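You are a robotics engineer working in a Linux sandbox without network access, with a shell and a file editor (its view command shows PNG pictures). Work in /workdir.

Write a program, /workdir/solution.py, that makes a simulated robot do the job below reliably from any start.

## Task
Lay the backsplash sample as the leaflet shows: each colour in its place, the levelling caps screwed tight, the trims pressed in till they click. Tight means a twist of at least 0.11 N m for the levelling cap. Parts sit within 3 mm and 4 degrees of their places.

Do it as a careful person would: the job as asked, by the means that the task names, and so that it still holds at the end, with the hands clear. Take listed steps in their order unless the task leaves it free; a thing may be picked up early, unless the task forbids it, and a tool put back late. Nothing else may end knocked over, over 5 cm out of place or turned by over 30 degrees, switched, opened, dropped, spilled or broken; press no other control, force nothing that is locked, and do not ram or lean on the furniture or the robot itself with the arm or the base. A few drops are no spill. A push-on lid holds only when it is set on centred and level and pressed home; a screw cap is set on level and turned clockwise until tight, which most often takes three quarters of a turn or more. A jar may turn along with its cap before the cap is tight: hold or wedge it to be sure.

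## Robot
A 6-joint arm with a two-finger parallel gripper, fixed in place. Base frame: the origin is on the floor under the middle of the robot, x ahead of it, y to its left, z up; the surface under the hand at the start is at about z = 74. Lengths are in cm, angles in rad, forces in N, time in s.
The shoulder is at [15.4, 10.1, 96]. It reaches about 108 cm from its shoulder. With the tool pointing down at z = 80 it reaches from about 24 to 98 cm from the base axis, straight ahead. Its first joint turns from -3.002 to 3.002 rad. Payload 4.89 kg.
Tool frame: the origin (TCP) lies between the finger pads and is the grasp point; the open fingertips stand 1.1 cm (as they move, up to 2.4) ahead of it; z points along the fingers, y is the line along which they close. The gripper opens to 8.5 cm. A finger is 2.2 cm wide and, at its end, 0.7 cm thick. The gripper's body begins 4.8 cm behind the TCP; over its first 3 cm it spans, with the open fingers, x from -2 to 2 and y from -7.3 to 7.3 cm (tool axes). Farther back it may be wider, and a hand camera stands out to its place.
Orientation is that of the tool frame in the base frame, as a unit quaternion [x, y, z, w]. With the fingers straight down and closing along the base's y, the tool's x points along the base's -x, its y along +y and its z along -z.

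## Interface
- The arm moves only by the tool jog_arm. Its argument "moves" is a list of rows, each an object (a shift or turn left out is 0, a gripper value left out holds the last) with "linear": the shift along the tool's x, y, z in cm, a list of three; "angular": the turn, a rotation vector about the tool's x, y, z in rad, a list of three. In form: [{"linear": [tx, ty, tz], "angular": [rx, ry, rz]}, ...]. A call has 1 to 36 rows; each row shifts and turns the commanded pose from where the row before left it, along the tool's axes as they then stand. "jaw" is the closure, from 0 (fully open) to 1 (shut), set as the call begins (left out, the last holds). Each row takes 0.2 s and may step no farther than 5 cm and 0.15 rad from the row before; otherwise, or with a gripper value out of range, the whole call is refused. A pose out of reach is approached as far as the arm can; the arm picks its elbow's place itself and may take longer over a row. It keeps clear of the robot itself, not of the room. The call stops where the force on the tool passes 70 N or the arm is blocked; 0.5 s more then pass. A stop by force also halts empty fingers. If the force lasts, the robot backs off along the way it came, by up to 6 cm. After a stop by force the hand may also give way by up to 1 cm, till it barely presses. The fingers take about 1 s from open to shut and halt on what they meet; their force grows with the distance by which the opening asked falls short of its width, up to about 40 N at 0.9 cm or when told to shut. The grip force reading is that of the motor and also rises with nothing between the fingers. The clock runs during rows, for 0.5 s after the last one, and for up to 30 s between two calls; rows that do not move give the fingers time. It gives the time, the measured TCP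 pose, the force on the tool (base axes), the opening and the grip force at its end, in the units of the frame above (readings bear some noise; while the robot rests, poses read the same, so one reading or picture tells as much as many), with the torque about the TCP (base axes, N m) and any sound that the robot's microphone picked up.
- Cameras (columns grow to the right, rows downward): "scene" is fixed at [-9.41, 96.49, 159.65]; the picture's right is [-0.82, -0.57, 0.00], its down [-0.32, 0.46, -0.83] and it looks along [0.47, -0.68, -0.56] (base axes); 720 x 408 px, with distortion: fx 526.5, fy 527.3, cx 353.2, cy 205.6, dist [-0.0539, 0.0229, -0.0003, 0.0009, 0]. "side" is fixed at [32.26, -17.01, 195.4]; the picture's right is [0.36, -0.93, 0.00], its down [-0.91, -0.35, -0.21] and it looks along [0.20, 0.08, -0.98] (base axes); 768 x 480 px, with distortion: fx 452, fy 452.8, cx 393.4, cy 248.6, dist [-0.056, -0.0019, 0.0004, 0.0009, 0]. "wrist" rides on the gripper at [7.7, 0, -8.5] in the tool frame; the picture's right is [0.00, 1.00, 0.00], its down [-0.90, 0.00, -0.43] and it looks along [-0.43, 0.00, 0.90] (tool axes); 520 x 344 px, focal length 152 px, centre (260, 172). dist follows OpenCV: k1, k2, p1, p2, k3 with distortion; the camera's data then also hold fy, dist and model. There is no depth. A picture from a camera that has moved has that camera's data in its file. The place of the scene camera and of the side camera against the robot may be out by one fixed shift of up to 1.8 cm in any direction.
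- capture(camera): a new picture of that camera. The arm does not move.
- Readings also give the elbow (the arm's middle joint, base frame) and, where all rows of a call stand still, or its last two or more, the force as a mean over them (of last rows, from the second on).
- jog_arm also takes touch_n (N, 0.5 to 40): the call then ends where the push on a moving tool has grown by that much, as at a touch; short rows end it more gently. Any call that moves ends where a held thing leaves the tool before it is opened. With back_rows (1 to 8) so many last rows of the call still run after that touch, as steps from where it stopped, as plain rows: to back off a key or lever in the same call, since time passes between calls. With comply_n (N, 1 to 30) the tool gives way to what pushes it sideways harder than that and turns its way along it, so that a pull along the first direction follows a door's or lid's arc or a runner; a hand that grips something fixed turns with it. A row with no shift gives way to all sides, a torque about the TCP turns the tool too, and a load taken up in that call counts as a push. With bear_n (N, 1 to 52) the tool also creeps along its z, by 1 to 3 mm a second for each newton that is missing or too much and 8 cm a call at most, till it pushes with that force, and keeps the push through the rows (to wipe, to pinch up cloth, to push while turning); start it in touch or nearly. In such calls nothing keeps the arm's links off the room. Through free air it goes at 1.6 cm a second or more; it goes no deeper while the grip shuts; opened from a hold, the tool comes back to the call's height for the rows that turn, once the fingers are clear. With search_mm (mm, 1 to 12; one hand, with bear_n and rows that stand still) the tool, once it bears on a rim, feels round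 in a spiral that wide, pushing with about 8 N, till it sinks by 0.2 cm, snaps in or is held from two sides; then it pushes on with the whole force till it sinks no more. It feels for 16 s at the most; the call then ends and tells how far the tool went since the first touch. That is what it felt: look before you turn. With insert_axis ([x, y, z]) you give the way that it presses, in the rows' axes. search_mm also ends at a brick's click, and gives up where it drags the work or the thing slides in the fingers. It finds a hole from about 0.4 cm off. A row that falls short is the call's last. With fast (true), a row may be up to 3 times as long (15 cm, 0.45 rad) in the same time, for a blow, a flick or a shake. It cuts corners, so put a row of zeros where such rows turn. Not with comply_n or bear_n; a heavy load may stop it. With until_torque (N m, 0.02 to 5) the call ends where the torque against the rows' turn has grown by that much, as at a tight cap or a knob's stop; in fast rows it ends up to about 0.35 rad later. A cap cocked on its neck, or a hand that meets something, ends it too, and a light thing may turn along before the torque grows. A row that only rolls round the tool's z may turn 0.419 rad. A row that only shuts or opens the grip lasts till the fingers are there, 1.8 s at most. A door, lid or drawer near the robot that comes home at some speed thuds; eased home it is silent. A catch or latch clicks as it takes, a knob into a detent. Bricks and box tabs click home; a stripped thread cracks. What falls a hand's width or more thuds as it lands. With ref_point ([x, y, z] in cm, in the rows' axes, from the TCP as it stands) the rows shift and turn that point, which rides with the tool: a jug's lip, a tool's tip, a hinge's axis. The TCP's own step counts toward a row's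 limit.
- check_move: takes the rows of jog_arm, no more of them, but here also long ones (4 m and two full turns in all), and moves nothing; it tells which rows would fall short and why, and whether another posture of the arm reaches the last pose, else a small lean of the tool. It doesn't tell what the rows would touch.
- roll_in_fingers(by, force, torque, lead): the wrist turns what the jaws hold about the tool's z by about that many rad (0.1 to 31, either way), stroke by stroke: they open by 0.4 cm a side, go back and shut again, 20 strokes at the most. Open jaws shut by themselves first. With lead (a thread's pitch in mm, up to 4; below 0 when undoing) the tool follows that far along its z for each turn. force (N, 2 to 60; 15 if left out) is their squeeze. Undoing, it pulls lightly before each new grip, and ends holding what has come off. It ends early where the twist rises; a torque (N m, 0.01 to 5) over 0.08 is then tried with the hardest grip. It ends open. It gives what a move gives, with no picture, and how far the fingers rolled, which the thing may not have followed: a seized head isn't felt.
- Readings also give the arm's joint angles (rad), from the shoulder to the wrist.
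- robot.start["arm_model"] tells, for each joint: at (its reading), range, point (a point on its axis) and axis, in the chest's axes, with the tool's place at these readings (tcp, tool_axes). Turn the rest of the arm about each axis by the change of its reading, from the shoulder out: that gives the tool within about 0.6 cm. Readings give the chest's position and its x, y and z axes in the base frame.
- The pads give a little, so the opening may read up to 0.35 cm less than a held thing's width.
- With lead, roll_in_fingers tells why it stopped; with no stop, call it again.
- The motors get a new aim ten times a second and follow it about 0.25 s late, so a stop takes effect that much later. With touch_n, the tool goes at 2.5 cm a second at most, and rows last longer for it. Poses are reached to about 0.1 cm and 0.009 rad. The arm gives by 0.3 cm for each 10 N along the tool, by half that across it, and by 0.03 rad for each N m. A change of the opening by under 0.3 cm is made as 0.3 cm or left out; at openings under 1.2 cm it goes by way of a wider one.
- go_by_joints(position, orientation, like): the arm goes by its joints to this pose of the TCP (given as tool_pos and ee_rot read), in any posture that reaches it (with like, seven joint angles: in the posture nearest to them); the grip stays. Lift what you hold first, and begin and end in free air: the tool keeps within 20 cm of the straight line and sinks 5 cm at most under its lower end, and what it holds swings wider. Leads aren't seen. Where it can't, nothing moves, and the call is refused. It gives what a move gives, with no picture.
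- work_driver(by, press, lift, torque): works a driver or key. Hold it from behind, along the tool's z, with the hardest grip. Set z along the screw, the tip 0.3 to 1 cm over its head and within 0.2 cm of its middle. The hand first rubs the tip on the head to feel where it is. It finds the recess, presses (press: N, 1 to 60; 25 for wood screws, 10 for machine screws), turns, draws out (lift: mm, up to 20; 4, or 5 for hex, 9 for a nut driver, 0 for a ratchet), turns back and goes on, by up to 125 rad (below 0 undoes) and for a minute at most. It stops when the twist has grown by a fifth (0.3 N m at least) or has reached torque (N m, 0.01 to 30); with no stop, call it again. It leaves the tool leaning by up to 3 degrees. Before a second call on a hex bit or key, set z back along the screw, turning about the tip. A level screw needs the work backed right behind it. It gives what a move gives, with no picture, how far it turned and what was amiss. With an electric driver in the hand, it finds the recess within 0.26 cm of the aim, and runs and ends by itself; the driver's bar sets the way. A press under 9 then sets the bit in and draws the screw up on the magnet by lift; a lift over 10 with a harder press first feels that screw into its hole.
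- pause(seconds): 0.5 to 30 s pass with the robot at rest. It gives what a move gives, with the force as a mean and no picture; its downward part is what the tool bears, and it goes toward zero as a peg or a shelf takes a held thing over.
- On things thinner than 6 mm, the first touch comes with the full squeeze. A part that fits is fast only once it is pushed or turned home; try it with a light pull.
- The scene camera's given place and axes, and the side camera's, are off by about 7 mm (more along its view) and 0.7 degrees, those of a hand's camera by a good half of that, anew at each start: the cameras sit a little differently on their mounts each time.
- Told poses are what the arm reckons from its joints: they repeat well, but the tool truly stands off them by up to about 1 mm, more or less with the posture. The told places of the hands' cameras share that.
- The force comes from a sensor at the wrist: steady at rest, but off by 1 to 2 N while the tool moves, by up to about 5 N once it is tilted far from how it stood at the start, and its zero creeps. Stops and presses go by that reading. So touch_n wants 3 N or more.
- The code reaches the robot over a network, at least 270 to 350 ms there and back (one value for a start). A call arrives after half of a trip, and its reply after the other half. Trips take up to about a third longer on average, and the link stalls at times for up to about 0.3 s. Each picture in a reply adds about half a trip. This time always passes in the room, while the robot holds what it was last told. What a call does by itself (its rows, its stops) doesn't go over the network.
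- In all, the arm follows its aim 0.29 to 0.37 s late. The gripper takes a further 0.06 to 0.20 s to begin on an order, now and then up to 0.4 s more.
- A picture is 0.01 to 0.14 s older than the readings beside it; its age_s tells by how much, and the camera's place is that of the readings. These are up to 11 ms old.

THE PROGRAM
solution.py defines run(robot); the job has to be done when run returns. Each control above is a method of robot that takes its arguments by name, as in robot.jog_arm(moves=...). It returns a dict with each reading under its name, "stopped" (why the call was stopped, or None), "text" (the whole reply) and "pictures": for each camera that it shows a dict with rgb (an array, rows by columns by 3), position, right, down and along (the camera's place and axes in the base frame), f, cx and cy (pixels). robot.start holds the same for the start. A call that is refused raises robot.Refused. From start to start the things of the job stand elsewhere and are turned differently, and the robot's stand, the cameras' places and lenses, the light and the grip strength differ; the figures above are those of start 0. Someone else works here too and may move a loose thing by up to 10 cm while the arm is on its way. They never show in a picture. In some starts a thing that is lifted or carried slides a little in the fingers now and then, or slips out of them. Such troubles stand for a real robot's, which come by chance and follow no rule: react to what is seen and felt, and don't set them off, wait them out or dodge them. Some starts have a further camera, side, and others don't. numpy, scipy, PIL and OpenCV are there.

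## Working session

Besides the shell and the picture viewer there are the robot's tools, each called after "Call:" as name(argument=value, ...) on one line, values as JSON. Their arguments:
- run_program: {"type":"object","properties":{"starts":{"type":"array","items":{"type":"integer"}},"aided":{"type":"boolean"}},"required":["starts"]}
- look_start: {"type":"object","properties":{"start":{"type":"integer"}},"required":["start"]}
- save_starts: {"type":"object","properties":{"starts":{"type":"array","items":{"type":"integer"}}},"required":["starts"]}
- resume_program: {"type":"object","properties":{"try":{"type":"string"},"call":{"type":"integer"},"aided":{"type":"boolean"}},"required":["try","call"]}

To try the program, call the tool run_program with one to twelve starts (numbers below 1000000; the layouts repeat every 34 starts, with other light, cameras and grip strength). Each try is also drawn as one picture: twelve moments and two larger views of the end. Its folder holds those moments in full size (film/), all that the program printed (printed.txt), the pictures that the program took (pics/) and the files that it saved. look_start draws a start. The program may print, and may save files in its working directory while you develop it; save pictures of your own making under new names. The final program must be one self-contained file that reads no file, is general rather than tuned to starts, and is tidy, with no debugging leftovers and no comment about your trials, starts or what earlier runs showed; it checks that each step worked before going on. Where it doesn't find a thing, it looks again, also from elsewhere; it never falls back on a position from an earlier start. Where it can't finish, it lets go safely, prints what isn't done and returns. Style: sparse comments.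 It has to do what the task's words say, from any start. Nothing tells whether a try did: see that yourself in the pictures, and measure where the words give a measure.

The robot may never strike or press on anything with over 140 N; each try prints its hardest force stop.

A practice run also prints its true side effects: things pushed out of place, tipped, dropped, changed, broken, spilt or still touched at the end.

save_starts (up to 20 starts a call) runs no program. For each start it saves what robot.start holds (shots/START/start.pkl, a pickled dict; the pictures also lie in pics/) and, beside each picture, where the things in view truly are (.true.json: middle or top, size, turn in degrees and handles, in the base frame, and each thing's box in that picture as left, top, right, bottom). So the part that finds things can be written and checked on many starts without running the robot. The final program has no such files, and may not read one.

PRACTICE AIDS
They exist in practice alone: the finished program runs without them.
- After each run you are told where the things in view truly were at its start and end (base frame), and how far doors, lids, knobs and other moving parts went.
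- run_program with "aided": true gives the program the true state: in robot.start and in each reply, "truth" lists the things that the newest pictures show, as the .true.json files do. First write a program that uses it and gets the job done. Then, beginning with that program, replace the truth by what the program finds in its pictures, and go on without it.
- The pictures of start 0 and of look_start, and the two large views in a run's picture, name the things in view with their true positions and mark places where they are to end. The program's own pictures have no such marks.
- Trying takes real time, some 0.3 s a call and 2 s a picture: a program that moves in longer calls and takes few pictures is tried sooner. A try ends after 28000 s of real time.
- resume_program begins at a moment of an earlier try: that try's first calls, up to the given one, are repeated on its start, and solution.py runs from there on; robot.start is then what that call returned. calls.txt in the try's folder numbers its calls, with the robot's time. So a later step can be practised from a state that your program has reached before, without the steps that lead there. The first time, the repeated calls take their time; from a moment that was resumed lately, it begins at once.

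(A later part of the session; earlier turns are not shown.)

Call:
run_program(starts=[0,2,3,4,7,9,11,13,16,18,23,33], aided=true)

```text
start 0: the program ran to its end; ended at 615 s after 276 calls; force stops 0; side effects: none; picture: runs/020_start0/film.png
truly, at the start (base frame, cm): backsplash tile middle [79.9, 39.6, 74.5], turned -26.0 degrees; backsplash tile middle [71.0, 14.8, 74.5], turned 0.0 degrees; backsplash tile middle [44.2, 11.3, 74.5], turned 34.0 degrees; backsplash tile middle [45.1, -37.4, 74.5], turned 99.0 degrees; backsplash tile middle [58.1, 14.7, 74.5], turned 3.0 degrees; backsplash tile middle [49.6, 40.0, 74.5], turned -125.0 degrees; backsplash tile middle [85.0, 23.2, 74.5], turned 16.0 degrees; backsplash tile middle [56.4, -37.8, 74.5], turned -38.0 degrees; backsplash tile middle [52.8, -58.2, 74.5], turned -107.0 degrees; levelling cap middle [67.0, -35.3, 75.3], turned -19.0 degrees; levelling cap middle [82.5, -52.8, 75.3], turned -53.0 degrees; levelling cap middle [80.8, -24.0, 75.3], turned 128.0 degrees; levelling cap middle [61.2, -49.4, 75.3], turned 134.0 degrees; long trim middle [75.7, -10.2, 75.2], turned -90.0 degrees; short trim middle [74.3, -39.6, 75.2], turned 5.0 degrees; short trim middle [81.9, -40.0, 75.2], turned 16.0 degrees
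truly, at the end (base frame, cm): backsplash tile middle [55.6, -9.7, 76.5], turned -88.0 degrees; backsplash tile middle [62.7, 0.4, 76.5], turned -90.0 degrees; backsplash tile middle [68.0, -20.4, 76.5], turned -90.0 degrees; backsplash tile middle [68.0, -10.0, 76.5], turned 90.0 degrees; backsplash tile middle [62.7, -10.1, 76.5], turned -90.0 degrees; backsplash tile middle [68.0, 0.4, 76.5], turned 90.0 degrees; backsplash tile middle [57.3, 0.8, 76.5], turned -90.0 degrees; backsplash tile middle [62.7, -20.4, 76.5], turned -90.0 degrees; backsplash tile middle [56.6, -20.6, 76.5], turned -90.0 degrees; levelling cap middle [67.0, -35.3, 75.3], turned -19.0 degrees; levelling cap middle [82.5, -52.8, 75.3], turned -53.0 degrees; levelling cap middle [80.8, -24.0, 75.3], turned 128.0 degrees; levelling cap middle [61.2, -49.4, 75.3], turned 134.0 degrees; long trim middle [75.7, -10.2, 75.2], turned -90.0 degrees; short trim middle [74.3, -39.6, 75.2], turned 5.0 degrees; short trim middle [81.9, -40.0, 75.2], turned 16.0 degrees
Not done: a finger came down on a tile

start 2: the program ran to its end; ended at 1373 s after 446 calls; force stops 0; side effects: none; picture: runs/020_start2/film.png
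truly, at the start (base frame, cm): backsplash tile middle [15.9, 84.5, 74.5], turned 13.0 degrees; backsplash tile middle [30.4, 72.9, 74.5], turned 171.0 degrees; backsplash tile middle [40.5, 84.7, 74.5], turned -26.0 degrees; backsplash tile middle [66.3, 19.6, 74.5], turned 27.0 degrees; backsplash tile middle [24.5, 64.3, 74.5], turned 122.0 degrees; backsplash tile middle [-0.3, 53.6, 74.5], turned 58.0 degrees; backsplash tile middle [15.7, 58.4, 74.5], turned 144.0 degrees; backsplash tile middle [38.3, 23.2, 74.5], turned -108.0 degrees; backsplash tile middle [66.4, 6.7, 74.5], turned 36.0 degrees; levelling cap middle [84.4, 36.9, 75.3], turned 5.0 degrees; levelling cap middle [82.1, 29.4, 75.3], turned 100.0 degrees; levelling cap middle [57.2, 24.7, 75.3], turned 32.0 degrees; levelling cap middle [85.3, 15.7, 75.3], turned 154.0 degrees; long trim middle [55.8, 58.6, 75.2], turned -38.0 degrees; short trim middle [71.1, 30.8, 75.2], turned 43.0 degrees; short trim middle [80.2, 41.4, 74.7], turned -55.0 degrees
truly, at the end (base frame, cm): backsplash tile middle [40.4, 40.5, 76.5], turned -45.0 degrees; backsplash tile middle [47.8, 33.1, 76.5], turned 135.0 degrees; backsplash tile middle [33.1, 47.7, 76.5], turned -45.0 degrees; backsplash tile middle [36.9, 51.7, 76.5], turned 135.0 degrees; backsplash tile middle [55.4, 40.8, 76.5], turned -45.0 degrees; backsplash tile middle [40.7, 55.4, 76.5], turned 135.0 degrees; backsplash tile middle [44.3, 44.3, 76.5], turned 135.0 degrees; backsplash tile middle [51.7, 37.0, 76.5], turned 136.0 degrees; backsplash tile middle [48.1, 48.1, 76.5], turned -45.0 degrees; levelling cap middle [46.0, 38.7, 78.3], turned -75.0 degrees; levelling cap middle [49.8, 42.5, 78.3], turned 20.0 degrees; levelling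 cap middle [42.5, 49.9, 78.3], turned -69.0 degrees; levelling cap middle [38.7, 46.0, 78.3], turned 99.0 degrees; long trim middle [51.7, 50.8, 76.7], turned -43.0 degrees; short trim middle [71.1, 30.8, 75.2], turned 43.0 degrees; short trim middle [80.2, 41.4, 74.7], turned -55.0 degrees
Not done: there is no way to get at the long

start 3: the program ran to its end; ended at 421 s after 178 calls; force stops 0; side effects: none; picture: runs/020_start3/film.png
truly, at the start (base frame, cm): backsplash tile middle [17.0, 66.2, 74.5], turned 44.0 degrees; backsplash tile middle [31.3, 79.9, 74.5], turned -120.0 degrees; backsplash tile middle [20.6, 80.7, 74.5], turned 45.0 degrees; backsplash tile middle [84.5, 15.2, 74.5], turned 67.0 degrees; backsplash tile middle [16.9, 35.4, 74.5], turned -132.0 degrees; backsplash tile middle [5.1, 60.8, 74.5], turned -45.0 degrees; backsplash tile middle [7.3, 87.7, 74.5], turned 29.0 degrees; backsplash tile middle [63.4, 21.1, 74.5], turned 125.0 degrees; backsplash tile middle [57.4, 6.1, 74.5], turned 166.0 degrees; levelling cap middle [71.5, 45.9, 75.3], turned -68.0 degrees; levelling cap middle [87.2, 36.2, 75.3], turned -24.0 degrees; levelling cap middle [73.9, 6.8, 75.3], turned -26.0 degrees; levelling cap middle [90.5, 26.4, 75.3], turned -164.0 degrees; long trim middle [50.6, 60.3, 75.2], turned -41.0 degrees; short trim middle [70.5, 26.1, 75.2], turned 45.0 degrees; short trim middle [73.7, 30.6, 75.2], turned 57.0 degrees
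truly, at the end (base frame, cm): backsplash tile middle [53.2, 37.6, 77.5], turned -37.0 degrees; backsplash tile middle [31.3, 79.9, 74.5], turned -120.0 degrees; backsplash tile middle [20.6, 80.7, 74.5], turned 45.0 degrees; backsplash tile middle [84.5, 15.2, 74.5], turned 67.0 degrees; backsplash tile middle [44.4, 44.3, 76.5], turned 136.0 degrees; backsplash tile middle [40.1, 23.0, 74.5], turned 134.0 degrees; backsplash tile middle [7.3, 87.7, 74.5], turned 29.0 degrees; backsplash tile middle [51.8, 35.2, 76.5], turned 148.0 degrees; backsplash tile middle [36.7, 51.8, 76.5], turned 135.0 degrees; levelling cap middle [71.5, 45.9, 75.3], turned -68.0 degrees; levelling cap middle [87.2, 36.2, 75.3], turned -24.0 degrees; levelling cap middle [73.9, 6.8, 75.3], turned -26.0 degrees; levelling cap middle [90.5, 26.4, 75.3], turned -164.0 degrees; long trim middle [50.6, 60.3, 75.2], turned -41.0 degrees; short trim middle [70.5, 26.1, 75.2], turned 45.0 degrees; short trim middle [73.7, 30.6, 75.2], turned 57.0 degrees
Not done: a move was stopped: stopped in row 3: the held thing left the tool; the commanded pose is now the measured one

start 4: the program ran to its end; ended at 2096 s after 813 calls; force stops 0; side effects: none; picture: runs/020_start4/film.png
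truly, at the start (base frame, cm): backsplash tile middle [53.6, 57.1, 74.5], turned 169.0 degrees; backsplash tile middle [82.7, 45.3, 74.5], turned 4.0 degrees; backsplash tile middle [82.3, 67.9, 74.5], turned -111.0 degrees; backsplash tile middle [47.1, -19.7, 74.5], turned 62.0 degrees; backsplash tile middle [54.4, 36.3, 74.5], turned -5.0 degrees; backsplash tile middle [62.1, 68.4, 74.5], turned -15.0 degrees; backsplash tile middle [74.6, 55.3, 74.5], turned 160.0 degrees; backsplash tile middle [47.0, -0.5, 74.5], turned 52.0 degrees; backsplash tile middle [57.0, -27.2, 74.5], turned -79.0 degrees; levelling cap middle [88.0, -5.0, 75.3], turned -23.0 degrees; levelling cap middle [78.8, -5.7, 75.3], turned -176.0 degrees; levelling cap middle [77.9, -21.8, 75.3], turned -3.0 degrees; levelling cap middle [58.3, 0.8, 75.3], turned -89.0 degrees; long trim middle [87.1, 22.2, 75.2], turned -85.0 degrees; short trim middle [73.8, -13.5, 74.7], turned 88.0 degrees; short trim middle [93.8, -21.4, 74.7], turned 142.0 degrees
truly, at the end (base frame, cm): backsplash tile middle [78.1, 30.5, 76.5], turned -90.0 degrees; backsplash tile middle [72.8, 30.4, 76.5], turned 88.0 degrees; backsplash tile middle [67.2, 30.5, 76.5], turned -91.0 degrees; backsplash tile middle [78.0, 19.9, 76.5], turned 90.0 degrees; backsplash tile middle [72.6, 19.8, 76.5], turned 90.0 degrees; backsplash tile middle [67.2, 19.9, 76.5], turned 90.0 degrees; backsplash tile middle [78.0, 9.5, 76.5], turned 90.0 degrees; backsplash tile middle [72.7, 9.5, 76.5], turned 91.0 degrees; backsplash tile middle [67.2, 9.5, 76.5], turned -90.0 degrees; levelling cap middle [69.9, 14.7, 78.3], turned -171.0 degrees; levelling cap middle [75.3, 14.7, 78.3], turned -98.0 degrees; levelling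 cap middle [69.8, 25.1, 78.3], turned 94.0 degrees; levelling cap middle [75.2, 25.1, 78.3], turned -10.0 degrees; long trim middle [81.4, 19.9, 76.8], turned -90.0 degrees; short trim middle [67.0, 29.6, 77.7], turned -46.0 degrees; short trim middle [72.2, 36.3, 77.0], turned 90.0 degrees
Not done: no  short was found

start 7: the program ran to its end; ended at 859 s after 306 calls; force stops 0; side effects: none; picture: runs/020_start7/film.png
truly, at the start (base frame, cm): backsplash tile middle [66.2, 60.1, 74.5], turned -7.0 degrees; backsplash tile middle [61.7, 78.0, 74.5], turned -174.0 degrees; backsplash tile middle [42.3, 61.8, 74.5], turned -70.0 degrees; backsplash tile middle [49.6, 7.1, 74.5], turned -174.0 degrees; backsplash tile middle [76.6, 48.1, 74.5], turned -178.0 degrees; backsplash tile middle [74.6, 73.9, 74.5], turned 60.0 degrees; backsplash tile middle [83.9, 62.0, 74.5], turned 149.0 degrees; backsplash tile middle [82.0, 0.1, 74.5], turned 91.0 degrees; backsplash tile middle [63.8, -15.0, 74.5], turned 0.0 degrees; levelling cap middle [57.9, -1.4, 75.3], turned -144.0 degrees; levelling cap middle [77.0, -30.2, 75.3], turned -173.0 degrees; levelling cap middle [47.5, -6.8, 75.3], turned -35.0 degrees; levelling cap middle [50.4, -22.1, 75.3], turned 82.0 degrees; long trim middle [82.8, 25.3, 75.2], turned -93.0 degrees; short trim middle [75.0, -15.4, 74.7], turned -154.0 degrees; short trim middle [91.4, -10.5, 74.7], turned 105.0 degrees
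truly, at the end (base frame, cm): backsplash tile middle [68.0, 14.2, 76.5], turned 109.0 degrees; backsplash tile middle [61.7, 78.0, 74.5], turned -174.0 degrees; backsplash tile middle [49.6, 12.9, 74.5], turned -90.0 degrees; backsplash tile middle [67.6, 35.4, 76.5], turned -90.0 degrees; backsplash tile middle [67.6, 25.0, 76.5], turned -90.0 degrees; backsplash tile middle [74.6, 73.9, 74.5], turned 60.0 degrees; backsplash tile middle [83.9, 62.0, 74.5], turned 149.0 degrees; backsplash tile middle [73.6, 35.4, 76.5], turned -90.0 degrees; backsplash tile middle [73.7, 24.9, 76.5], turned 90.0 degrees; levelling cap middle [57.9, -1.4, 75.3], turned -144.0 degrees; levelling cap middle [77.0, -30.2, 75.3], turned -173.0 degrees; levelling cap middle [47.5, -6.8, 75.3], turned -35.0 degrees; levelling cap middle [50.4, -22.1, 75.3], turned 82.0 degrees; long trim middle [82.8, 25.3, 75.2], turned -93.0 degrees; short trim middle [75.0, -15.4, 74.7], turned -154.0 degrees; short trim middle [91.4, -10.5, 74.7], turned 105.0 degrees
Not done: the tile does not go down between the spacers

start 9: the program ran to its end; ended at 635 s after 278 calls; force stops 0; side effects: none; picture: runs/020_start9/film.png
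truly, at the start (base frame, cm): backsplash tile middle [67.5, 55.0, 74.5], turned 70.0 degrees; backsplash tile middle [46.4, 26.6, 74.5], turned 174.0 degrees; backsplash tile middle [85.6, 36.2, 74.5], turned 95.0 degrees; backsplash tile middle [53.0, -27.0, 74.5], turned -17.0 degrees; backsplash tile middle [45.4, 38.9, 74.5], turned -45.0 degrees; backsplash tile middle [40.7, 51.0, 74.5], turned 3.0 degrees; backsplash tile middle [78.6, 49.2, 74.5], turned 135.0 degrees; backsplash tile middle [59.7, -16.3, 74.5], turned -46.0 degrees; backsplash tile middle [55.0, -44.2, 74.5], turned 123.0 degrees; levelling cap middle [66.0, -33.8, 75.3], turned 4.0 degrees; levelling cap middle [75.6, -35.4, 75.3], turned 92.0 degrees; levelling cap middle [66.8, -45.2, 75.3], turned 173.0 degrees; levelling cap middle [36.0, -2.0, 75.3], turned -123.0 degrees; long trim middle [76.5, 16.2, 75.2], turned -88.0 degrees; short trim middle [72.1, -21.6, 75.2], turned 4.0 degrees; short trim middle [80.9, -11.9, 74.7], turned -1.0 degrees
truly, at the end (base frame, cm): backsplash tile middle [55.7, 10.3, 76.5], turned 92.0 degrees; backsplash tile middle [62.6, 20.4, 76.5], turned -90.0 degrees; backsplash tile middle [57.3, 20.4, 76.5], turned 90.0 degrees; backsplash tile middle [68.0, 10.0, 76.5], turned -90.0 degrees; backsplash tile middle [62.6, 10.1, 76.5], turned -90.0 degrees; backsplash tile middle [68.0, 20.4, 76.5], turned 90.0 degrees; backsplash tile middle [68.0, -0.4, 76.5], turned 90.0 degrees; backsplash tile middle [62.6, -0.4, 76.5], turned -89.0 degrees; backsplash tile middle [56.5, -0.5, 76.5], turned 90.0 degrees; levelling cap middle [66.0, -33.8, 75.3], turned 4.0 degrees; levelling cap middle [75.6, -35.4, 75.3], turned 92.0 degrees; levelling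 cap middle [66.8, -45.2, 75.3], turned 173.0 degrees; levelling cap middle [36.0, -2.0, 75.3], turned -123.0 degrees; long trim middle [76.5, 16.2, 75.2], turned -88.0 degrees; short trim middle [72.1, -21.6, 75.2], turned 4.0 degrees; short trim middle [80.9, -11.9, 74.7], turned -1.0 degrees
Not done: a finger came down on a tile

start 11: the program ran to its end; ended at 1555 s after 550 calls; force stops 0; side effects: none; picture: runs/020_start11/film.png
truly, at the start (base frame, cm): backsplash tile middle [57.7, 64.5, 74.5], turned 4.0 degrees; backsplash tile middle [78.9, 54.2, 74.5], turned 3.0 degrees; backsplash tile middle [66.1, 85.2, 74.5], turned -55.0 degrees; backsplash tile middle [44.7, -6.8, 74.5], turned 50.0 degrees; backsplash tile middle [44.8, 53.0, 74.5], turned -125.0 degrees; backsplash tile middle [50.7, 74.7, 74.5], turned 82.0 degrees; backsplash tile middle [59.7, 55.1, 74.5], turned 7.0 degrees; backsplash tile middle [50.0, 5.8, 74.5], turned -13.0 degrees; backsplash tile middle [72.2, -1.7, 74.5], turned -174.0 degrees; levelling cap middle [84.0, -23.8, 75.3], turned -124.0 degrees; levelling cap middle [86.0, -6.2, 75.3], turned 107.0 degrees; levelling cap middle [61.0, -14.6, 75.3], turned 60.0 degrees; levelling cap middle [69.9, -17.3, 75.3], turned 7.0 degrees; long trim middle [79.1, 30.5, 75.2], turned -82.0 degrees; short trim middle [70.0, 7.4, 74.7], turned -83.0 degrees; short trim middle [89.9, 1.7, 74.7], turned 103.0 degrees
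truly, at the end (base frame, cm): backsplash tile middle [68.0, 40.2, 76.5], turned 89.0 degrees; backsplash tile middle [57.1, 19.6, 76.5], turned 90.0 degrees; backsplash tile middle [57.2, 40.3, 76.5], turned -90.0 degrees; backsplash tile middle [68.0, 29.8, 76.5], turned 89.0 degrees; backsplash tile middle [67.9, 19.5, 76.5], turned -90.0 degrees; backsplash tile middle [56.4, 30.2, 76.5], turned 91.0 degrees; backsplash tile middle [62.6, 29.9, 76.5], turned 90.0 degrees; backsplash tile middle [62.5, 19.3, 76.5], turned 89.0 degrees; backsplash tile middle [62.6, 40.3, 76.5], turned -90.0 degrees; levelling cap middle [59.9, 35.1, 78.3], turned 119.0 degrees; levelling cap middle [59.8, 24.7, 78.3], turned -177.0 degrees; levelling cap middle [65.3, 35.1, 78.3], turned 169.0 degrees; levelling cap middle [65.2, 24.7, 78.3], turned 122.0 degrees; long trim middle [71.4, 29.9, 76.8], turned -90.0 degrees; short trim middle [62.6, 46.2, 76.8], turned 90.0 degrees; short trim middle [62.5, 13.6, 76.8], turned -90.0 degrees

start 13: the program ran to its end; ended at 504 s after 214 calls; force stops 0; side effects: none; picture: runs/020_start13/film.png
truly, at the start (base frame, cm): backsplash tile middle [59.4, 50.3, 74.5], turned -18.0 degrees; backsplash tile middle [73.2, 44.2, 74.5], turned 1.0 degrees; backsplash tile middle [70.4, 69.9, 74.5], turned 118.0 degrees; backsplash tile middle [53.3, -13.5, 74.5], turned -8.0 degrees; backsplash tile middle [46.9, 55.5, 74.5], turned 61.0 degrees; backsplash tile middle [57.2, 68.3, 74.5], turned -85.0 degrees; backsplash tile middle [73.6, 53.4, 74.5], turned 142.0 degrees; backsplash tile middle [45.9, 4.1, 74.5], turned -10.0 degrees; backsplash tile middle [54.0, -31.6, 74.5], turned -20.0 degrees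; levelling cap middle [88.7, -12.5, 75.3], turned -81.0 degrees; levelling cap middle [82.8, -1.9, 75.3], turned 33.0 degrees; levelling cap middle [77.3, -33.6, 75.3], turned -15.0 degrees; levelling cap middle [68.5, -31.3, 75.3], turned -99.0 degrees; long trim middle [77.8, 22.6, 75.2], turned 88.0 degrees; short trim middle [74.7, -12.9, 74.7], turned -171.0 degrees; short trim middle [98.0, 2.4, 74.7], turned 76.0 degrees
truly, at the end (base frame, cm): backsplash tile middle [62.6, 9.6, 76.5], turned -90.0 degrees; backsplash tile middle [62.4, 30.4, 76.5], turned 92.0 degrees; backsplash tile middle [70.4, 69.9, 74.5], turned 118.0 degrees; backsplash tile middle [57.8, 18.2, 77.1], turned 77.0 degrees; backsplash tile middle [62.6, 20.0, 76.5], turned 90.0 degrees; backsplash tile middle [68.4, 30.6, 76.5], turned -91.0 degrees; backsplash tile middle [71.0, 39.6, 76.1], turned 130.0 degrees; backsplash tile middle [45.9, 4.1, 74.5], turned -10.0 degrees; backsplash tile middle [68.6, 19.9, 76.5], turned 90.0 degrees; levelling cap middle [88.7, -12.5, 75.3], turned -81.0 degrees; levelling cap middle [82.8, -1.9, 75.3], turned 33.0 degrees; levelling cap middle [77.3, -33.6, 75.3], turned -15.0 degrees; levelling cap middle [68.5, -31.3, 75.3], turned -99.0 degrees; long trim middle [77.8, 22.6, 75.2], turned 88.0 degrees; short trim middle [74.7, -12.9, 74.7], turned -171.0 degrees; short trim middle [98.0, 2.4, 74.7], turned 76.0 degrees
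Not done: the tile is not under the fingertip

start 16: the program ran to its end; ended at 1746 s after 687 calls; force stops 0; side effects: none; picture: runs/020_start16/film.png
truly, at the start (base frame, cm): backsplash tile middle [5.2, 55.3, 74.5], turned -142.0 degrees; backsplash tile middle [19.6, 64.8, 74.5], turned -50.0 degrees; backsplash tile middle [36.8, 82.5, 74.5], turned -3.0 degrees; backsplash tile middle [53.8, 11.4, 74.5], turned -95.0 degrees; backsplash tile middle [9.4, 77.0, 74.5], turned 149.0 degrees; backsplash tile middle [-2.8, 64.2, 74.5], turned 77.0 degrees; backsplash tile middle [26.5, 94.5, 74.5], turned -31.0 degrees; backsplash tile middle [68.3, 25.2, 74.5], turned 15.0 degrees; backsplash tile middle [74.7, 0.4, 74.5], turned -68.0 degrees; levelling cap middle [63.2, 31.9, 75.3], turned -32.0 degrees; levelling cap middle [87.1, 16.4, 75.3], turned 28.0 degrees; levelling cap middle [84.9, 32.6, 75.3], turned 44.0 degrees; levelling cap middle [78.2, 17.0, 75.3], turned -67.0 degrees; long trim middle [55.2, 55.2, 75.2], turned -45.0 degrees; short trim middle [75.1, 32.8, 75.2], turned 34.0 degrees; short trim middle [90.3, 41.2, 74.7], turned 18.0 degrees
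truly, at the end (base frame, cm): backsplash tile middle [40.7, 55.6, 76.5], turned -45.0 degrees; backsplash tile middle [47.7, 33.1, 76.5], turned 135.0 degrees; backsplash tile middle [55.4, 40.8, 76.5], turned -45.0 degrees; backsplash tile middle [36.5, 52.3, 76.5], turned -46.0 degrees; backsplash tile middle [44.2, 44.2, 76.5], turned 135.0 degrees; backsplash tile middle [40.4, 40.4, 76.5], turned -45.0 degrees; backsplash tile middle [32.9, 47.9, 76.5], turned -45.0 degrees; backsplash tile middle [51.6, 36.9, 76.5], turned -45.0 degrees; backsplash tile middle [48.1, 48.2, 76.5], turned -45.0 degrees; levelling cap middle [46.0, 38.6, 78.3], turned -105.0 degrees; levelling cap middle [49.8, 42.5, 78.3], turned -49.0 degrees; levelling cap middle [38.6, 46.0, 78.3], turned -37.0 degrees; levelling cap middle [42.4, 49.8, 78.3], turned -144.0 degrees; long trim middle [50.4, 50.5, 76.8], turned -45.0 degrees; short trim middle [27.2, 61.2, 75.2], turned 135.0 degrees; short trim middle [90.3, 41.2, 74.7], turned 18.0 degrees
Not done: the trim does not enter its groove

start 18: the program ran to its end; ended at 1540 s after 549 calls; force stops 0; side effects: none; picture: runs/020_start18/film.png
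truly, at the start (base frame, cm): backsplash tile middle [53.2, 79.4, 74.5], turned -177.0 degrees; backsplash tile middle [76.3, 52.1, 74.5], turned 97.0 degrees; backsplash tile middle [63.7, 72.9, 74.5], turned -100.0 degrees; backsplash tile middle [61.3, -10.5, 74.5], turned 107.0 degrees; backsplash tile middle [66.1, 53.6, 74.5], turned 20.0 degrees; backsplash tile middle [53.2, 55.8, 74.5], turned -80.0 degrees; backsplash tile middle [89.7, 62.0, 74.5], turned -30.0 degrees; backsplash tile middle [41.2, 9.3, 74.5], turned 55.0 degrees; backsplash tile middle [44.4, -15.7, 74.5], turned 168.0 degrees; levelling cap middle [67.3, -24.2, 75.3], turned -32.0 degrees; levelling cap middle [55.8, 1.1, 75.3], turned -73.0 degrees; levelling cap middle [60.5, -25.2, 75.3], turned 113.0 degrees; levelling cap middle [87.9, -0.7, 75.3], turned 28.0 degrees; long trim middle [81.4, 10.7, 75.2], turned -92.0 degrees; short trim middle [69.4, 3.7, 74.7], turned -89.0 degrees; short trim middle [77.7, -21.2, 74.7], turned -150.0 degrees
truly, at the end (base frame, cm): backsplash tile middle [57.2, 24.9, 76.5], turned -90.0 degrees; backsplash tile middle [57.2, 14.6, 76.5], turned 90.0 degrees; backsplash tile middle [67.9, 14.5, 76.5], turned -90.0 degrees; backsplash tile middle [62.6, 35.4, 76.5], turned -90.0 degrees; backsplash tile middle [62.6, 24.9, 76.5], turned 90.0 degrees; backsplash tile middle [68.0, 35.3, 76.5], turned -90.0 degrees; backsplash tile middle [57.2, 35.4, 76.5], turned 90.0 degrees; backsplash tile middle [62.6, 14.6, 76.5], turned 91.0 degrees; backsplash tile middle [67.9, 24.9, 76.5], turned -90.0 degrees; levelling cap middle [59.9, 30.1, 78.3], turned 66.0 degrees; levelling cap middle [65.3, 30.1, 78.3], turned 4.0 degrees; levelling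 cap middle [65.2, 19.7, 78.3], turned -143.0 degrees; levelling cap middle [59.8, 19.7, 78.3], turned 60.0 degrees; long trim middle [71.4, 24.9, 76.8], turned -90.0 degrees; short trim middle [62.5, 8.6, 76.8], turned 90.0 degrees; short trim middle [62.6, 41.3, 76.8], turned 90.0 degrees

start 23: the program ran to its end; ended at 572 s after 211 calls; force stops 0; side effects: none; picture: runs/020_start23/film.png
truly, at the start (base frame, cm): backsplash tile middle [60.9, 67.6, 74.5], turned -11.0 degrees; backsplash tile middle [88.5, 41.2, 74.5], turned -10.0 degrees; backsplash tile middle [81.8, 67.9, 74.5], turned 95.0 degrees; backsplash tile middle [61.7, -18.2, 74.5], turned -169.0 degrees; backsplash tile middle [57.6, 42.9, 74.5], turned -83.0 degrees; backsplash tile middle [70.3, 53.4, 74.5], turned 86.0 degrees; backsplash tile middle [89.5, 50.7, 74.5], turned 8.0 degrees; backsplash tile middle [74.9, -11.2, 74.5], turned 29.0 degrees; backsplash tile middle [64.0, -31.4, 74.5], turned 160.0 degrees; levelling cap middle [71.7, -39.0, 75.3], turned 79.0 degrees; levelling cap middle [54.1, -1.5, 75.3], turned -159.0 degrees; levelling cap middle [100.9, -15.6, 75.3], turned 101.0 degrees; levelling cap middle [73.3, -20.3, 75.3], turned -31.0 degrees; long trim middle [90.8, 11.6, 75.2], turned -107.0 degrees; short trim middle [92.3, -15.3, 74.7], turned -178.0 degrees; short trim middle [86.3, -15.5, 75.2], turned -15.0 degrees
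truly, at the end (base frame, cm): backsplash tile middle [60.9, 67.6, 74.5], turned -11.0 degrees; backsplash tile middle [88.5, 41.2, 74.5], turned -10.0 degrees; backsplash tile middle [81.8, 67.9, 74.5], turned 95.0 degrees; backsplash tile middle [72.4, 20.5, 78.3], turned -95.0 degrees; backsplash tile middle [72.6, 15.0, 76.5], turned -90.0 degrees; backsplash tile middle [70.3, 53.4, 74.5], turned 86.0 degrees; backsplash tile middle [89.5, 50.7, 74.5], turned 8.0 degrees; backsplash tile middle [74.9, -11.2, 74.5], turned 29.0 degrees; backsplash tile middle [54.5, 26.3, 74.5], turned -90.0 degrees; levelling cap middle [71.7, -39.0, 75.3], turned 79.0 degrees; levelling cap middle [54.1, -1.5, 75.3], turned -159.0 degrees; levelling cap middle [100.9, -15.6, 75.3], turned 101.0 degrees; levelling cap middle [73.3, -20.3, 75.3], turned -31.0 degrees; long trim middle [90.8, 11.6, 75.2], turned -107.0 degrees; short trim middle [92.3, -15.3, 74.7], turned -178.0 degrees; short trim middle [86.3, -15.5, 75.2], turned -15.0 degrees
Not done: the tile does not go down between the spacers

start 33: the program ran to its end; ended at 1936 s after 726 calls; force stops 0; side effects: none; picture: runs/020_start33/film.png
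truly, at the start (base frame, cm): backsplash tile middle [45.4, 41.5, 74.5], turned 26.0 degrees; backsplash tile middle [80.9, 32.0, 74.5], turned -119.0 degrees; backsplash tile middle [72.4, 59.4, 74.5], turned 76.0 degrees; backsplash tile middle [71.1, -14.1, 74.5], turned -4.0 degrees; backsplash tile middle [64.0, 34.8, 74.5], turned 4.0 degrees; backsplash tile middle [51.9, 52.6, 74.5], turned -161.0 degrees; backsplash tile middle [73.3, 48.6, 74.5], turned -13.0 degrees; backsplash tile middle [54.8, -19.2, 74.5], turned -9.0 degrees; backsplash tile middle [46.3, -32.2, 74.5], turned 99.0 degrees; levelling cap middle [74.5, -24.2, 75.3], turned 120.0 degrees; levelling cap middle [43.6, 8.9, 75.3], turned -110.0 degrees; levelling cap middle [81.0, -33.5, 75.3], turned -90.0 degrees; levelling cap middle [59.5, -41.5, 75.3], turned 169.0 degrees; long trim middle [82.5, 7.0, 75.2], turned -82.0 degrees; short trim middle [82.1, -20.8, 75.2], turned 0.0 degrees; short trim middle [90.1, -22.1, 74.7], turned -11.0 degrees
truly, at the end (base frame, cm): backsplash tile middle [62.7, -0.6, 76.5], turned -86.0 degrees; backsplash tile middle [57.0, -0.6, 76.5], turned 90.0 degrees; backsplash tile middle [56.8, 21.0, 76.5], turned 91.0 degrees; backsplash tile middle [62.9, 21.1, 76.5], turned 91.0 degrees; backsplash tile middle [62.1, 9.8, 76.5], turned -88.0 degrees; backsplash tile middle [56.6, 9.7, 76.5], turned 90.0 degrees; backsplash tile middle [68.0, -0.4, 76.5], turned -90.0 degrees; backsplash tile middle [68.0, 20.4, 76.5], turned -90.0 degrees; backsplash tile middle [68.0, 10.0, 76.5], turned 90.0 degrees; levelling cap middle [65.0, 4.8, 78.3], turned 42.0 degrees; levelling cap middle [64.6, 15.2, 78.3], turned -49.0 degrees; levelling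 cap middle [59.6, 4.6, 78.3], turned -143.0 degrees; levelling cap middle [59.2, 15.0, 78.3], turned 113.0 degrees; long trim middle [80.5, 10.0, 75.2], turned -90.0 degrees; short trim middle [82.1, -20.8, 75.2], turned 0.0 degrees; short trim middle [90.1, -22.1, 74.7], turned -11.0 degrees
Not done: the trim does not enter its groove
```

```bash
cd /workdir; python3 sum.py 020
```

```text
start0 srch-0.05 c241 PROBLEM close_row a finger came down on a tile c249 PROBLEM close_row a finger came down on a tile c257 PROBLEM close_row a finger came down on a tile c265 PROBLEM close_row a finger came down on a tile c273 PROBLEM close_row a finger came down on a tile c276 END 614.8 | Not done: a finger came down on a tile
start2 srch0.01 i(0,0)0.25 i(0.1,0)0.23 P2.39/None/57.8/2.38 c388 PROBLEM fit_trim the long is not between the fingers c393 PROBLEM fit_trim there is no way to get at the long i(0,0)0.99 i(0.1,0)1.02 i(-0.1,0)0.98 i(0,0.1)0.19 P1.52/None/57.6/1.51 c434 PROBLEM fit_trim the long is not between the fingers c439 PROBLEM fit_trim there is no way to get at the long c443 PROBLEM fit_trim there is no way to get at the long c446 END 1372.5 | Not done: there is no way to get at the long
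start3 srch-0.06 c79 PROBLEM lay_tile stopped in row 10: the held thing left the tool c81 LOST tile [10.5, -0.0, 6.1] c92 PROBLEM lay_tile stopped in row 18: the held thing left the tool c94 LOST tile [10.6, 0.1, 6.0] srch2.00 srch1.99 srch1.98 c124 PROBLEM lay_tile the tile does not go down between the spacers srch2.18 srch2.18 srch2.18 c158 PROBLEM lay_tile the tile does not go down between the spacers c172 PROBLEM lay_tile stopped in row 3: the held thing left the tool c174 LOST tile [12.1, -18.1, 6.1] c178 END 420.9 | Not done: a move was stopped: stopped in row 3: the held thing left the tool; the commanded pose is now the measured one
start4 srch0.32 srch0.29 srch0.26 c78 PROBLEM lay_tile the tile does not go down between the spacers c300 tile (-1, 0) white white 0.98 [0.04, 0.16] -2.1 srch-0.07 c397 hold long  [0.0, -0.01, -0.01] [0.0, 0.002, 0.005] 0.41 0 i(0,0)1.24 i(0.1,0)1.23 i(-0.1,0)1.23 i(0,0.1)1.22 i(0,-0.1)1.22 i(0.2,0)1.21 i(-0.2,0)0.42 i(0.1,0.1)0.42 i(-0.1,-0.1)0.40 i(0.1,-0.1)0.52 i(-0.1,0.1)0.48 i(0.3,0)0.52 i(-0.3,0)0.31 c436 PROBLEM fit_trim the trim does not enter its groove i(0,0)0.13 P2.12/snap/29.8/2.03 R-1 R-1 i(0,0)0.44 i(0.1,0)0.27 i(-0.1,0)0.44 i(0,0.1)0.43 i(0,-0.1)0.40 i(0.2,0)0.15 P2.03/None/54.0/2.02 c557 PROBLEM fit_trim stopped in row 3: the held thing left the tool c559 LOST short [-16.3, -6.6, 7.0] c660 PROBLEM fit_trim no  short was found c710 PROBLEM fit_trim no  short was found c760 PROBLEM fit_trim no  short was found c810 PROBLEM fit_trim no  short was found c813 END 2095.9 | Not done: no  short was found
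start7 c79 hold tile teal [-0.58, 0.05, -0.02] [0.0, 0.002, 0.003] 0.29 1 c87 top 1.65 srch0.93 srch0.96 srch0.96 c163 PROBLEM lay_tile the tile does not go down between the spacers srch1.00 srch1.00 srch0.96 c197 PROBLEM lay_tile the tile does not go down between the spacers srch1.01 srch0.98 srch1.00 c231 PROBLEM lay_tile the tile does not go down between the spacers srch0.96 srch0.97 srch0.97 c265 PROBLEM lay_tile the tile does not go down between the spacers srch0.99 srch0.97 srch0.98 c299 PROBLEM lay_tile the tile does not go down between the spacers c306 END 859.0 | Not done: the tile does not go down between the spacers
start9 srch0.00 srch0.00 srch-0.04 c243 PROBLEM close_row a finger came down on a tile c251 PROBLEM close_row a finger came down on a tile c259 PROBLEM close_row a finger came down on a tile c267 PROBLEM close_row a finger came down on a tile c275 PROBLEM close_row a finger came down on a tile c278 END 635.0 | Not done: a finger came down on a tile
start11 c38 PROBLEM lay_tile the tile is not between the fingers srch-0.05 c156 PROBLEM lay_tile stopped in row 8: the held thing left the tool c158 LOST tile [-2.2, -6.2, 6.1] srch-0.00 srch0.01 srch0.03 c304 tile (0, -1) teal teal 0.74 [-0.33, 0.39] 0.3 srch-0.04 c384 tile (0, -1) teal teal 0.53 [-0.29, 0.38] 0.3 i(0,0)0.13 P2.18/snap/29.2/2.07 R-1 i(0,0)0.35 i(0.1,0)0.09 P2.16/snap/14.8/2.06 R-1 i(0,0)0.22 P2.03/None/55.2/2.02 R-1 R-1 i(0,0)0.44 i(0.1,0)0.08 P2.15/snap/18.2/2.04 c547 tile (0, -1) teal teal 0.57 [-0.28, 0.37] 0.4 c549 tile (1, 0) teal teal 0.85 [0.23, -0.08] -1.1 c550 END 1554.8 | 
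start13 c59 PROBLEM lay_tile stopped in row 14: the held thing left the tool c61 LOST tile [-3.9, -1.4, 6.2] c91 PROBLEM lay_tile stopped in row 1: the held thing left the tool c93 LOST tile [15.9, -16.6, 6.2] srch0.18 c171 PROBLEM lay_tile stopped in row 9: the held thing left the tool c173 LOST tile [-11.5, 8.5, 6.2] c187 PROBLEM lay_tile the tile is not under the fingertip c195 PROBLEM lay_tile the tile is not under the fingertip c203 PROBLEM lay_tile the tile is not under the fingertip c211 PROBLEM lay_tile the tile is not under the fingertip c214 END 504.3 | Not done: the tile is not under the fingertip
start16 srch-0.02 srch-0.06 srch-0.01 c108 PROBLEM lay_tile stopped in row 3: the held thing left the tool c110 LOST tile [-31.9, -3.0, 6.1] srch0.09 c282 tile (-1, 0) white white 0.81 [0.3, 0.09] -0.3 srch-0.05 srch-0.07 srch-0.05 srch-0.05 c370 tile (-1, 0) white white 0.56 [0.24, 0.13] -0.4 i(0,0)0.40 i(0.1,0)0.38 i(-0.1,0)0.36 i(0,0.1)0.46 i(0,-0.1)0.07 P2.18/snap/31.1/2.06 i(0,0)2.08 i(0.1,0)2.05 i(-0.1,0)1.79 i(0,0.1)1.75 i(0,-0.1)1.70 i(0.2,0)1.74 i(-0.2,0)1.63 i(0.1,0.1)1.52 i(-0.1,-0.1)1.50 i(0.1,-0.1)1.50 i(-0.1,0.1)1.52 i(0.3,0)1.50 i(-0.3,0)1.49 c458 PROBLEM fit_trim the trim does not enter its groove i(0,0)1.48 i(0.1,0)1.52 i(-0.1,0)1.48 i(0,0.1)1.47 i(0,-0.1)1.50 i(0.2,0)1.49 i(-0.2,0)1.48 i(0.1,0.1)1.50 i(-0.1,-0.1)1.49 i(0.1,-0.1)1.48 i(-0.1,0.1)1.48 i(0.3,0)1.49 i(-0.3,0)1.49 c513 PROBLEM fit_trim the trim does not enter its groove i(0,0)1.48 i(0.1,0)1.45 i(-0.1,0)1.46 i(0,0.1)1.47 i(0,-0.1)1.46 i(0.2,0)1.47 i(-0.2,0)1.48 i(0.1,0.1)1.47 i(-0.1,-0.1)1.49 i(0.1,-0.1)1.46 i(-0.1,0.1)1.48 i(0.3,0)1.48 i(-0.3,0)1.48 c570 PROBLEM fit_trim the trim does not enter its groove i(0,0)1.92 i(0.1,0)1.88 i(-0.1,0)1.53 i(0,0.1)1.50 i(0,-0.1)1.52 i(0.2,0)1.49 i(-0.2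,0)1.48 i(0.1,0.1)1.52 i(-0.1,-0.1)1.50 i(0.1,-0.1)1.48 i(-0.1,0.1)1.50 i(0.3,0)1.51 i(-0.3,0)1.49 c625 PROBLEM fit_trim the trim does not enter its groove i(0,0)1.45 i(0.1,0)1.46 i(-0.1,0)1.46 i(0,0.1)1.46 i(0,-0.1)1.46 i(0.2,0)1.45 i(-0.2,0)1.45 i(0.1,0.1)1.49 i(-0.1,-0.1)1.46 i(0.1,-0.1)1.49 i(-0.1,0.1)1.45 i(0.3,0)1.46 i(-0.3,0)1.46 c680 PROBLEM fit_trim the trim does not enter its groove c687 END 1746.0 | Not done: the trim does not enter its groove
start18 i(0,0)1.13 i(0.1,0)1.13 i(-0.1,0)1.05 i(0,0.1)0.15 P2.15/snap/30.4/2.05 R-1 i(0,0)0.44 i(0.1,0)0.12 P2.16/snap/15.4/2.05 R-1 i(0,0)0.42 i(0.1,0)0.38 i(-0.1,0)0.43 i(0,0.1)0.42 i(0,-0.1)0.37 i(0.2,0)0.10 P2.15/snap/17.4/2.04 c549 END 1539.5 | 
start23 c38 PROBLEM lay_tile the tile is not between the fingers c70 PROBLEM lay_tile stopped in row 15: the held thing left the tool c72 LOST tile [-10.5, 0.0, 6.2] srch1.60 c90 hold tile white [0.52, -0.08, -0.01] [0.0, 0.0, 0.001] 0.23 1 srch1.47 c96 hold tile white [0.63, -0.14, -0.01] [-0.0, 0.002, -0.001] 0.24 1 srch1.41 c102 hold tile white [0.8, -0.03, -0.01] [-0.0, 0.001, -0.0] 0.18 1 c102 PROBLEM lay_tile the tile does not go down between the spacers srch1.49 c124 hold tile white [-0.65, 0.01, -0.0] [0.0, -0.0, 0.001] 0.15 1 srch1.49 c130 hold tile white [-0.73, 0.11, -0.01] [0.0, -0.001, -0.0] 0.24 1 srch1.42 c136 hold tile white [-0.83, 0.02, -0.0] [-0.0, -0.002, -0.001] 0.18 1 c136 PROBLEM lay_tile the tile does not go down between the spacers srch1.59 c158 hold tile white [-0.58, 0.11, -0.01] [0.0, -0.002, -0.003] 0.31 1 srch1.46 c164 hold tile white [-0.71, 0.15, -0.02] [-0.0, -0.001, -0.0] 0.29 1 srch1.36 c170 hold tile white [-0.76, 0.07, -0.01] [0.0, -0.001, -0.0] 0.23 1 c170 PROBLEM lay_tile the tile does not go down between the spacers srch1.49 c192 hold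 tile white [-0.66, 0.1, -0.01] [0.0, -0.001, -0.001] 0.23 1 srch1.50 c198 hold tile white [-0.77, 0.06, -0.01] [-0.0, -0.002, -0.002] 0.15 1 srch1.39 c204 hold tile white [-0.85, 0.0, -0.0] [0.0, -0.002, -0.0] 0.17 1 c204 PROBLEM lay_tile the tile does not go down between the spacers c211 END 572.2 | Not done: the tile does not go down between the spacers
start33 srch-0.13 srch-0.14 srch1.33 srch1.24 c93 hold tile teal [0.0, 0.15, -0.0] [-0.0, 0.001, -0.0] 0.35 1 srch0.62 c99 hold tile teal [-0.74, 0.05, -0.05] [0.0, 0.011, -0.003] 0.63 2 c99 PROBLEM lay_tile the tile does not go down between the spacers srch1.28 srch1.03 c127 hold tile teal [0.13, 0.12, -0.02] [0.0, 0.003, 0.001] 0.37 1 srch-0.16 c183 top 0.94 srch1.28 srch1.06 c247 hold tile teal [0.06, 0.07, -0.01] [-0.0, 0.004, -0.001] 0.38 1 srch0.30 c253 hold tile teal [0.14, 0.14, -0.01] [-0.0, 0.004, -0.001] 0.35 1 c253 PROBLEM lay_tile the tile does not go down between the spacers srch0.03 srch-0.02 srch-0.03 c344 tile (-1, 0) white white 0.74 [0.4, 0.26] 0.8 c344 tile (-1, -1) amber amber 0.98 [-0.53, -0.36] 0.8 c346 tile (0, 0) amber amber 1.0 [0.22, -0.56] 2.8 c346 tile (0, -1) teal teal 0.52 [0.3, -0.18] 1.7 c348 tile (1, 0) teal teal 0.99 [0.23, 0.09] 3.9 c348 tile (1, -1) white white 1.0 [0.3, -0.23] 0.2 srch-0.02 srch-0.05 srch-0.03 srch-0.06 c429 tile (-1, 0) white white 0.57 [0.31, 0.34] 1.2 c429 tile (-1, -1) amber amber 0.87 [-0.59, -0.32] 0.8 c431 tile (0, 0) amber amber 0.65 [0.22, -0.49] 2.7 c431 tile (0, -1) teal teal 0.43 [0.27, -0.13] 1.9 c433 tile (1, 0) teal teal 0.84 [0.16, 0.15] 3.6 c433 tile (1, -1) white white 0.91 [0.24, -0.16] 0.2 i(0,0)0.51 i(0.1,0)0.49 i(-0.1,0)0.50 i(0,0.1)0.49 i(0,-0.1)0.50 i(0.2,0)0.48 i(-0.2,0)0.49 i(0.1,0.1)0.47 i(-0.1,-0.1)0.49 i(0.1,-0.1)0.49 i(-0.1,0.1)0.48 i(0.3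,0)0.46 i(-0.3,0)0.49 c483 PROBLEM fit_trim the trim does not enter its groove i(0,0)1.24 i(0.1,0)1.26 i(-0.1,0)0.54 i(0,0.1)0.55 i(0,-0.1)0.54 i(0.2,0)0.58 i(-0.2,0)0.59 i(0.1,0.1)0.56 i(-0.1,-0.1)0.57 i(0.1,-0.1)0.59 i(-0.1,0.1)0.56 i(0.3,0)0.57 i(-0.3,0)0.57 c542 PROBLEM fit_trim the trim does not enter its groove i(0,0)1.23 i(0.1,0)1.22 i(-0.1,0)0.53 i(0,0.1)0.54 i(0,-0.1)0.53 i(0.2,0)0.54 i(-0.2,0)0.54 i(0.1,0.1)0.54 i(-0.1,-0.1)0.55 i(0.1,-0.1)0.56 i(-0.1,0.1)0.55 i(0.3,0)0.57 i(-0.3,0)0.55 c601 PROBLEM fit_trim the trim does not enter its groove i(0,0)0.46 i(0.1,0)0.46 i(-0.1,0)0.45 i(0,0.1)0.47 i(0,-0.1)0.46 i(0.2,0)0.48 i(-0.2,0)0.48 i(0.1,0.1)0.47 i(-0.1,-0.1)0.47 i(0.1,-0.1)0.46 i(-0.1,0.1)0.45 i(0.3,0)0.48 i(-0.3,0)0.46 c658 PROBLEM fit_trim the trim does not enter its groove i(0,0)0.50 i(0.1,0)0.49 i(-0.1,0)0.50 i(0,0.1)0.47 i(0,-0.1)0.49 i(0.2,0)0.47 i(-0.2,0)0.47 i(0.1,0.1)0.50 i(-0.1,-0.1)0.48 i(0.1,-0.1)0.48 i(-0.1,0.1)0.47 i(0.3,0)0.49 i(-0.3,0)0.48 c719 PROBLEM fit_trim the trim does not enter its groove c726 END 1935.6 | Not done: the trim does not enter its groove
```

```bash
cd /workdir
cp -r src src_020; for s in 0 9 11; do echo == $s; grep -n -E -A7 '^hold tile' runs/020_start$s/log.txt | grep -E 'seat|search|hold' | cut -d- -f2- | awk '{printf "%s; ", $0} END{print ""}' | cut -c1-1100; done; grep -B8 -A12 'seat 0 -1' runs/020_start0/log.txt | cut -c1-170
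```

```text
== 0
0.02, -0.04] [0.0, -0.002, -0.005] 0.93 2; seat 0 0 -0.01 [-11.0, 8.0, 0.0]; 0.01, -0.0] [0.0, 0.002, 0.001] 0.95 2; seat -1 0 -0.02 [-1.9, -0.0, 0.0]; 0.01, -0.1] [-0.0, 0.011, -0.002] 0.95 2; seat 1 0 0.01 [5.5, 7.2, 0.0]; 0.01, -0.0] [-0.0, 0.003, 0.002] 0.95 2; seat 0 1 0.06 [-3.0, -10.0, 0.0]; 0.12, -0.04, -0.03] [0.0, -0.007, -0.001] 0.84 1; seat -1 1 0.04 [2.8, -4.4, 0.0]; 0.0, -0.05, -0.01] [0.0, 0.012, -0.001] 0.85 2; seat 1 1 -0.01 [0.9, 1.8, 0.0]; 0.01, -0.07] [-0.0, 0.011, -0.007] 0.95 2; seat 0 -1 0.57 [3.0, 1.0, 0.0]; searched -0.05 None; 0.01, -0.04] [-0.0, -0.003, -0.001] 0.91 2; seat -1 -1 -0.01 [6.4, -0.7, 0.0]; 0.01] [0.0, -0.005, 0.0] 0.93 2; seat 1 -1 -0.01 [1.2, 2.7, 0.0]; 
== 9
0.0, -0.03] [-0.0, 0.002, -0.008] 0.91 2; seat 0 0 0.52 [-1.0, -4.0, 0.0]; searched 0.0 stopped in row 4: it sank and bears again, or is held from two sides; the commanded pose is now the measured one; 0.0, -0.01] [0.0, -0.003, 0.005] 0.87 2; seat -1 0 0.02 [1.5, -0.7, 0.0]; 0.07] [0.0, 0.014, -0.001] 0.95 2; seat 1 0 0.54 [-0.0, 6.4, 0.0]; searched 0.0 stopped in row 4: it sank and bears again, or is held from two sides; the commanded pose is now the measured one; 0.001] 0.95 2; seat 0 1 0.03 [1.2, -0.6, 0.0]; 0.06] [-0.0, 0.012, -0.0] 0.95 2; seat -1 1 0.05 [-0.5, 3.5, 0.0]; 0.03, -0.0] [-0.0, 0.01, -0.001] 0.87 2; seat 1 1 0.06 [2.7, 0.0, 0.0]; 0.0, -0.03] [-0.0, -0.003, 0.004] 0.92 2; seat 0 -1 0.53 [5.0, -10.0, 0.0]; searched -0.04 None; 0.15, -0.02, -0.02] [-0.0, -0.001, -0.003] 0.95 2; seat -1 -1 0.02 [2.2, 0.9, 0.0]; 0.0, 0.004, -0.002] 0.96 2; seat 1 -1 0.01 [1.3, 0.9, 0.0]; 
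== 11
0.01, -0.03] [-0.0, 0.003, -0.004] 0.95 2; seat 0 0 0.46 [-10.0, 7.0, 0.0]; searched -0.05 stopped in row 4: it sank and bears again, or is held from two sides; the commanded pose is now the measured one; 0.02, -0.02] [-0.0, 0.004, -0.006] 0.92 2; seat -1 0 -0.02 [4.0, 2.0, 0.0]; 0.02, -0.04] [0.0, -0.003, -0.0] 0.92 2; seat 1 0 -0.02 [-2.0, -4.0, 0.0]; 0.02, -0.02] [-0.0, -0.001, -0.001] 0.93 2; seat 0 1 0.02 [3.8, -2.9, 0.0]; 0.01, -0.02] [0.0, -0.001, -0.0] 0.95 2; seat -1 1 0.06 [4.6, -13.1, 0.0]; 0.0, 0.0] [-0.0, 0.01, -0.005] 0.93 2; seat 1 1 -0.01 [3.8, -5.0, 0.0]; 0.03, -0.02] [0.0, -0.004, 0.002] 0.96 2; seat 0 -1 0.46 [-5.0, -11.0, 0.0]; searched -0.0 None; 0.16, 0.01, -0.03] [-0.0, -0.005, 0.004] 0.95 2; seat -1 -1 0.96 [1.0, 2.6, 0.0]; searched 0.01 stopped in row 4: it sank and bears again, or is held from two sides; the commanded pose is now the measured one; 0.03, -0.03] [-0.0, -0.001, 0.0] 0.92 2; seat 1 -1 0.64 [-4.0, -5.0, 0.0]; searched 0.03 stopped in row 4: it sank and bears again, or is held from two sides; the commanded pose is now the measured one; 
  c183 t406 grip<pick p [79.96, 39.55, 76.49] y-0.456 F [-0.2, -0.5, 1.1] T [0.05, -0.03, 0.01] op 5.00/38  
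  c184 t408 rise<pick p [80.0, 39.57, 79.46] y-0.456 F [0.3, -0.3, -1.2] T [0.01, 0.04, -0.02] op 5.00/39  
  c185 t413 go<bring p [56.51, -10.02, 81.8] y-1.574 F [0.4, 0.0, -0.8] T [-0.03, 0.06, -0.01] op 5.00/39  
  c186 PIC p28 measure_hold<bring
hold tile teal [0.18, -0.01, -0.07] [-0.0, 0.011, -0.007] 0.95 2
  c187 t415 lay_tile<work p [56.57, -9.86, 81.68] y-1.574 F [0.3, -0.2, -0.7] T [-0.02, 0.03, 0.0] op 5.00/39  
  c188 t417 touch<lay_tile p [56.55, -9.78, 79.41] y-1.574 F [0.2, -0.3, 0.0] T [0.03, 0.0, 0.05] op 5.00/39  
  c189 t419 touch<sink p [56.59, -9.86, 79.06] y-1.568 F [-1.9, -1.5, 0.0] T [-0.05, 0.02, 0.08] op 5.00/39 stopped in row 7: the force on the tool changed by as much a 
seat 0 -1 0.57 [3.0, 1.0, 0.0]
  c190 t428 lay_tile<work p [55.61, -9.8, 78.43] y-1.528 F [0.8, -3.2, 7.6] T [0.31, 0.16, 0.01] op 5.00/39  
searched -0.05 None
  c191 t430 grip<let_go p [55.61, -9.76, 78.42] y-1.531 F [0.6, -0.4, -0.1] T [0.06, 0.09, -0.01] op 5.40/0  
  c192 t432 rise<let_go p [55.54, -9.67, 80.67] y-1.531 F [0.0, 0.0, -0.4] T [-0.02, -0.03, 0.0] op 5.40/0  
  c193 t434 grip<feel p [55.54, -9.66, 80.67] y-1.531 F [-0.1, 0.5, 0.1] T [-0.07, -0.03, -0.01] op 0.00/29  
  c194 t435 feel<lay_tile p [55.5, -9.86, 80.26] y-1.528 F [0.8, 0.9, 0.2] T [-0.13, 0.1, 0.0] op 0.00/30  
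  c195 t437 touch<feel p [55.51, -9.86, 79.39] y-1.531 F [0.2, -0.4, 0.8] T [0.01, 0.02, 0.0] op 0.00/30 stopped in row 8: the force on the tool changed by as much a 
top 1.0
  c196 t438 rise<lay_tile p [55.49, -9.84, 80.42] y-1.531 F [0.3, 0.3, 0.0] T [-0.04, 0.04, -0.01] op 0.00/30  
  c197 t440 grip<look_at p [55.51, -9.85, 80.45] y-1.531 F [0.2, 0.0, -0.1] T [-0.03, 0.02, 0.0] op 7.00/0  
  c198 t445 go<look_at p [84.97, 23.2, 88.16] y0.275 F [-0.2, 0.1, 0.0] T [-0.02, -0.06, 0.01] op 7.00/0  
  c199 PIC p29 look_at<inspect
```

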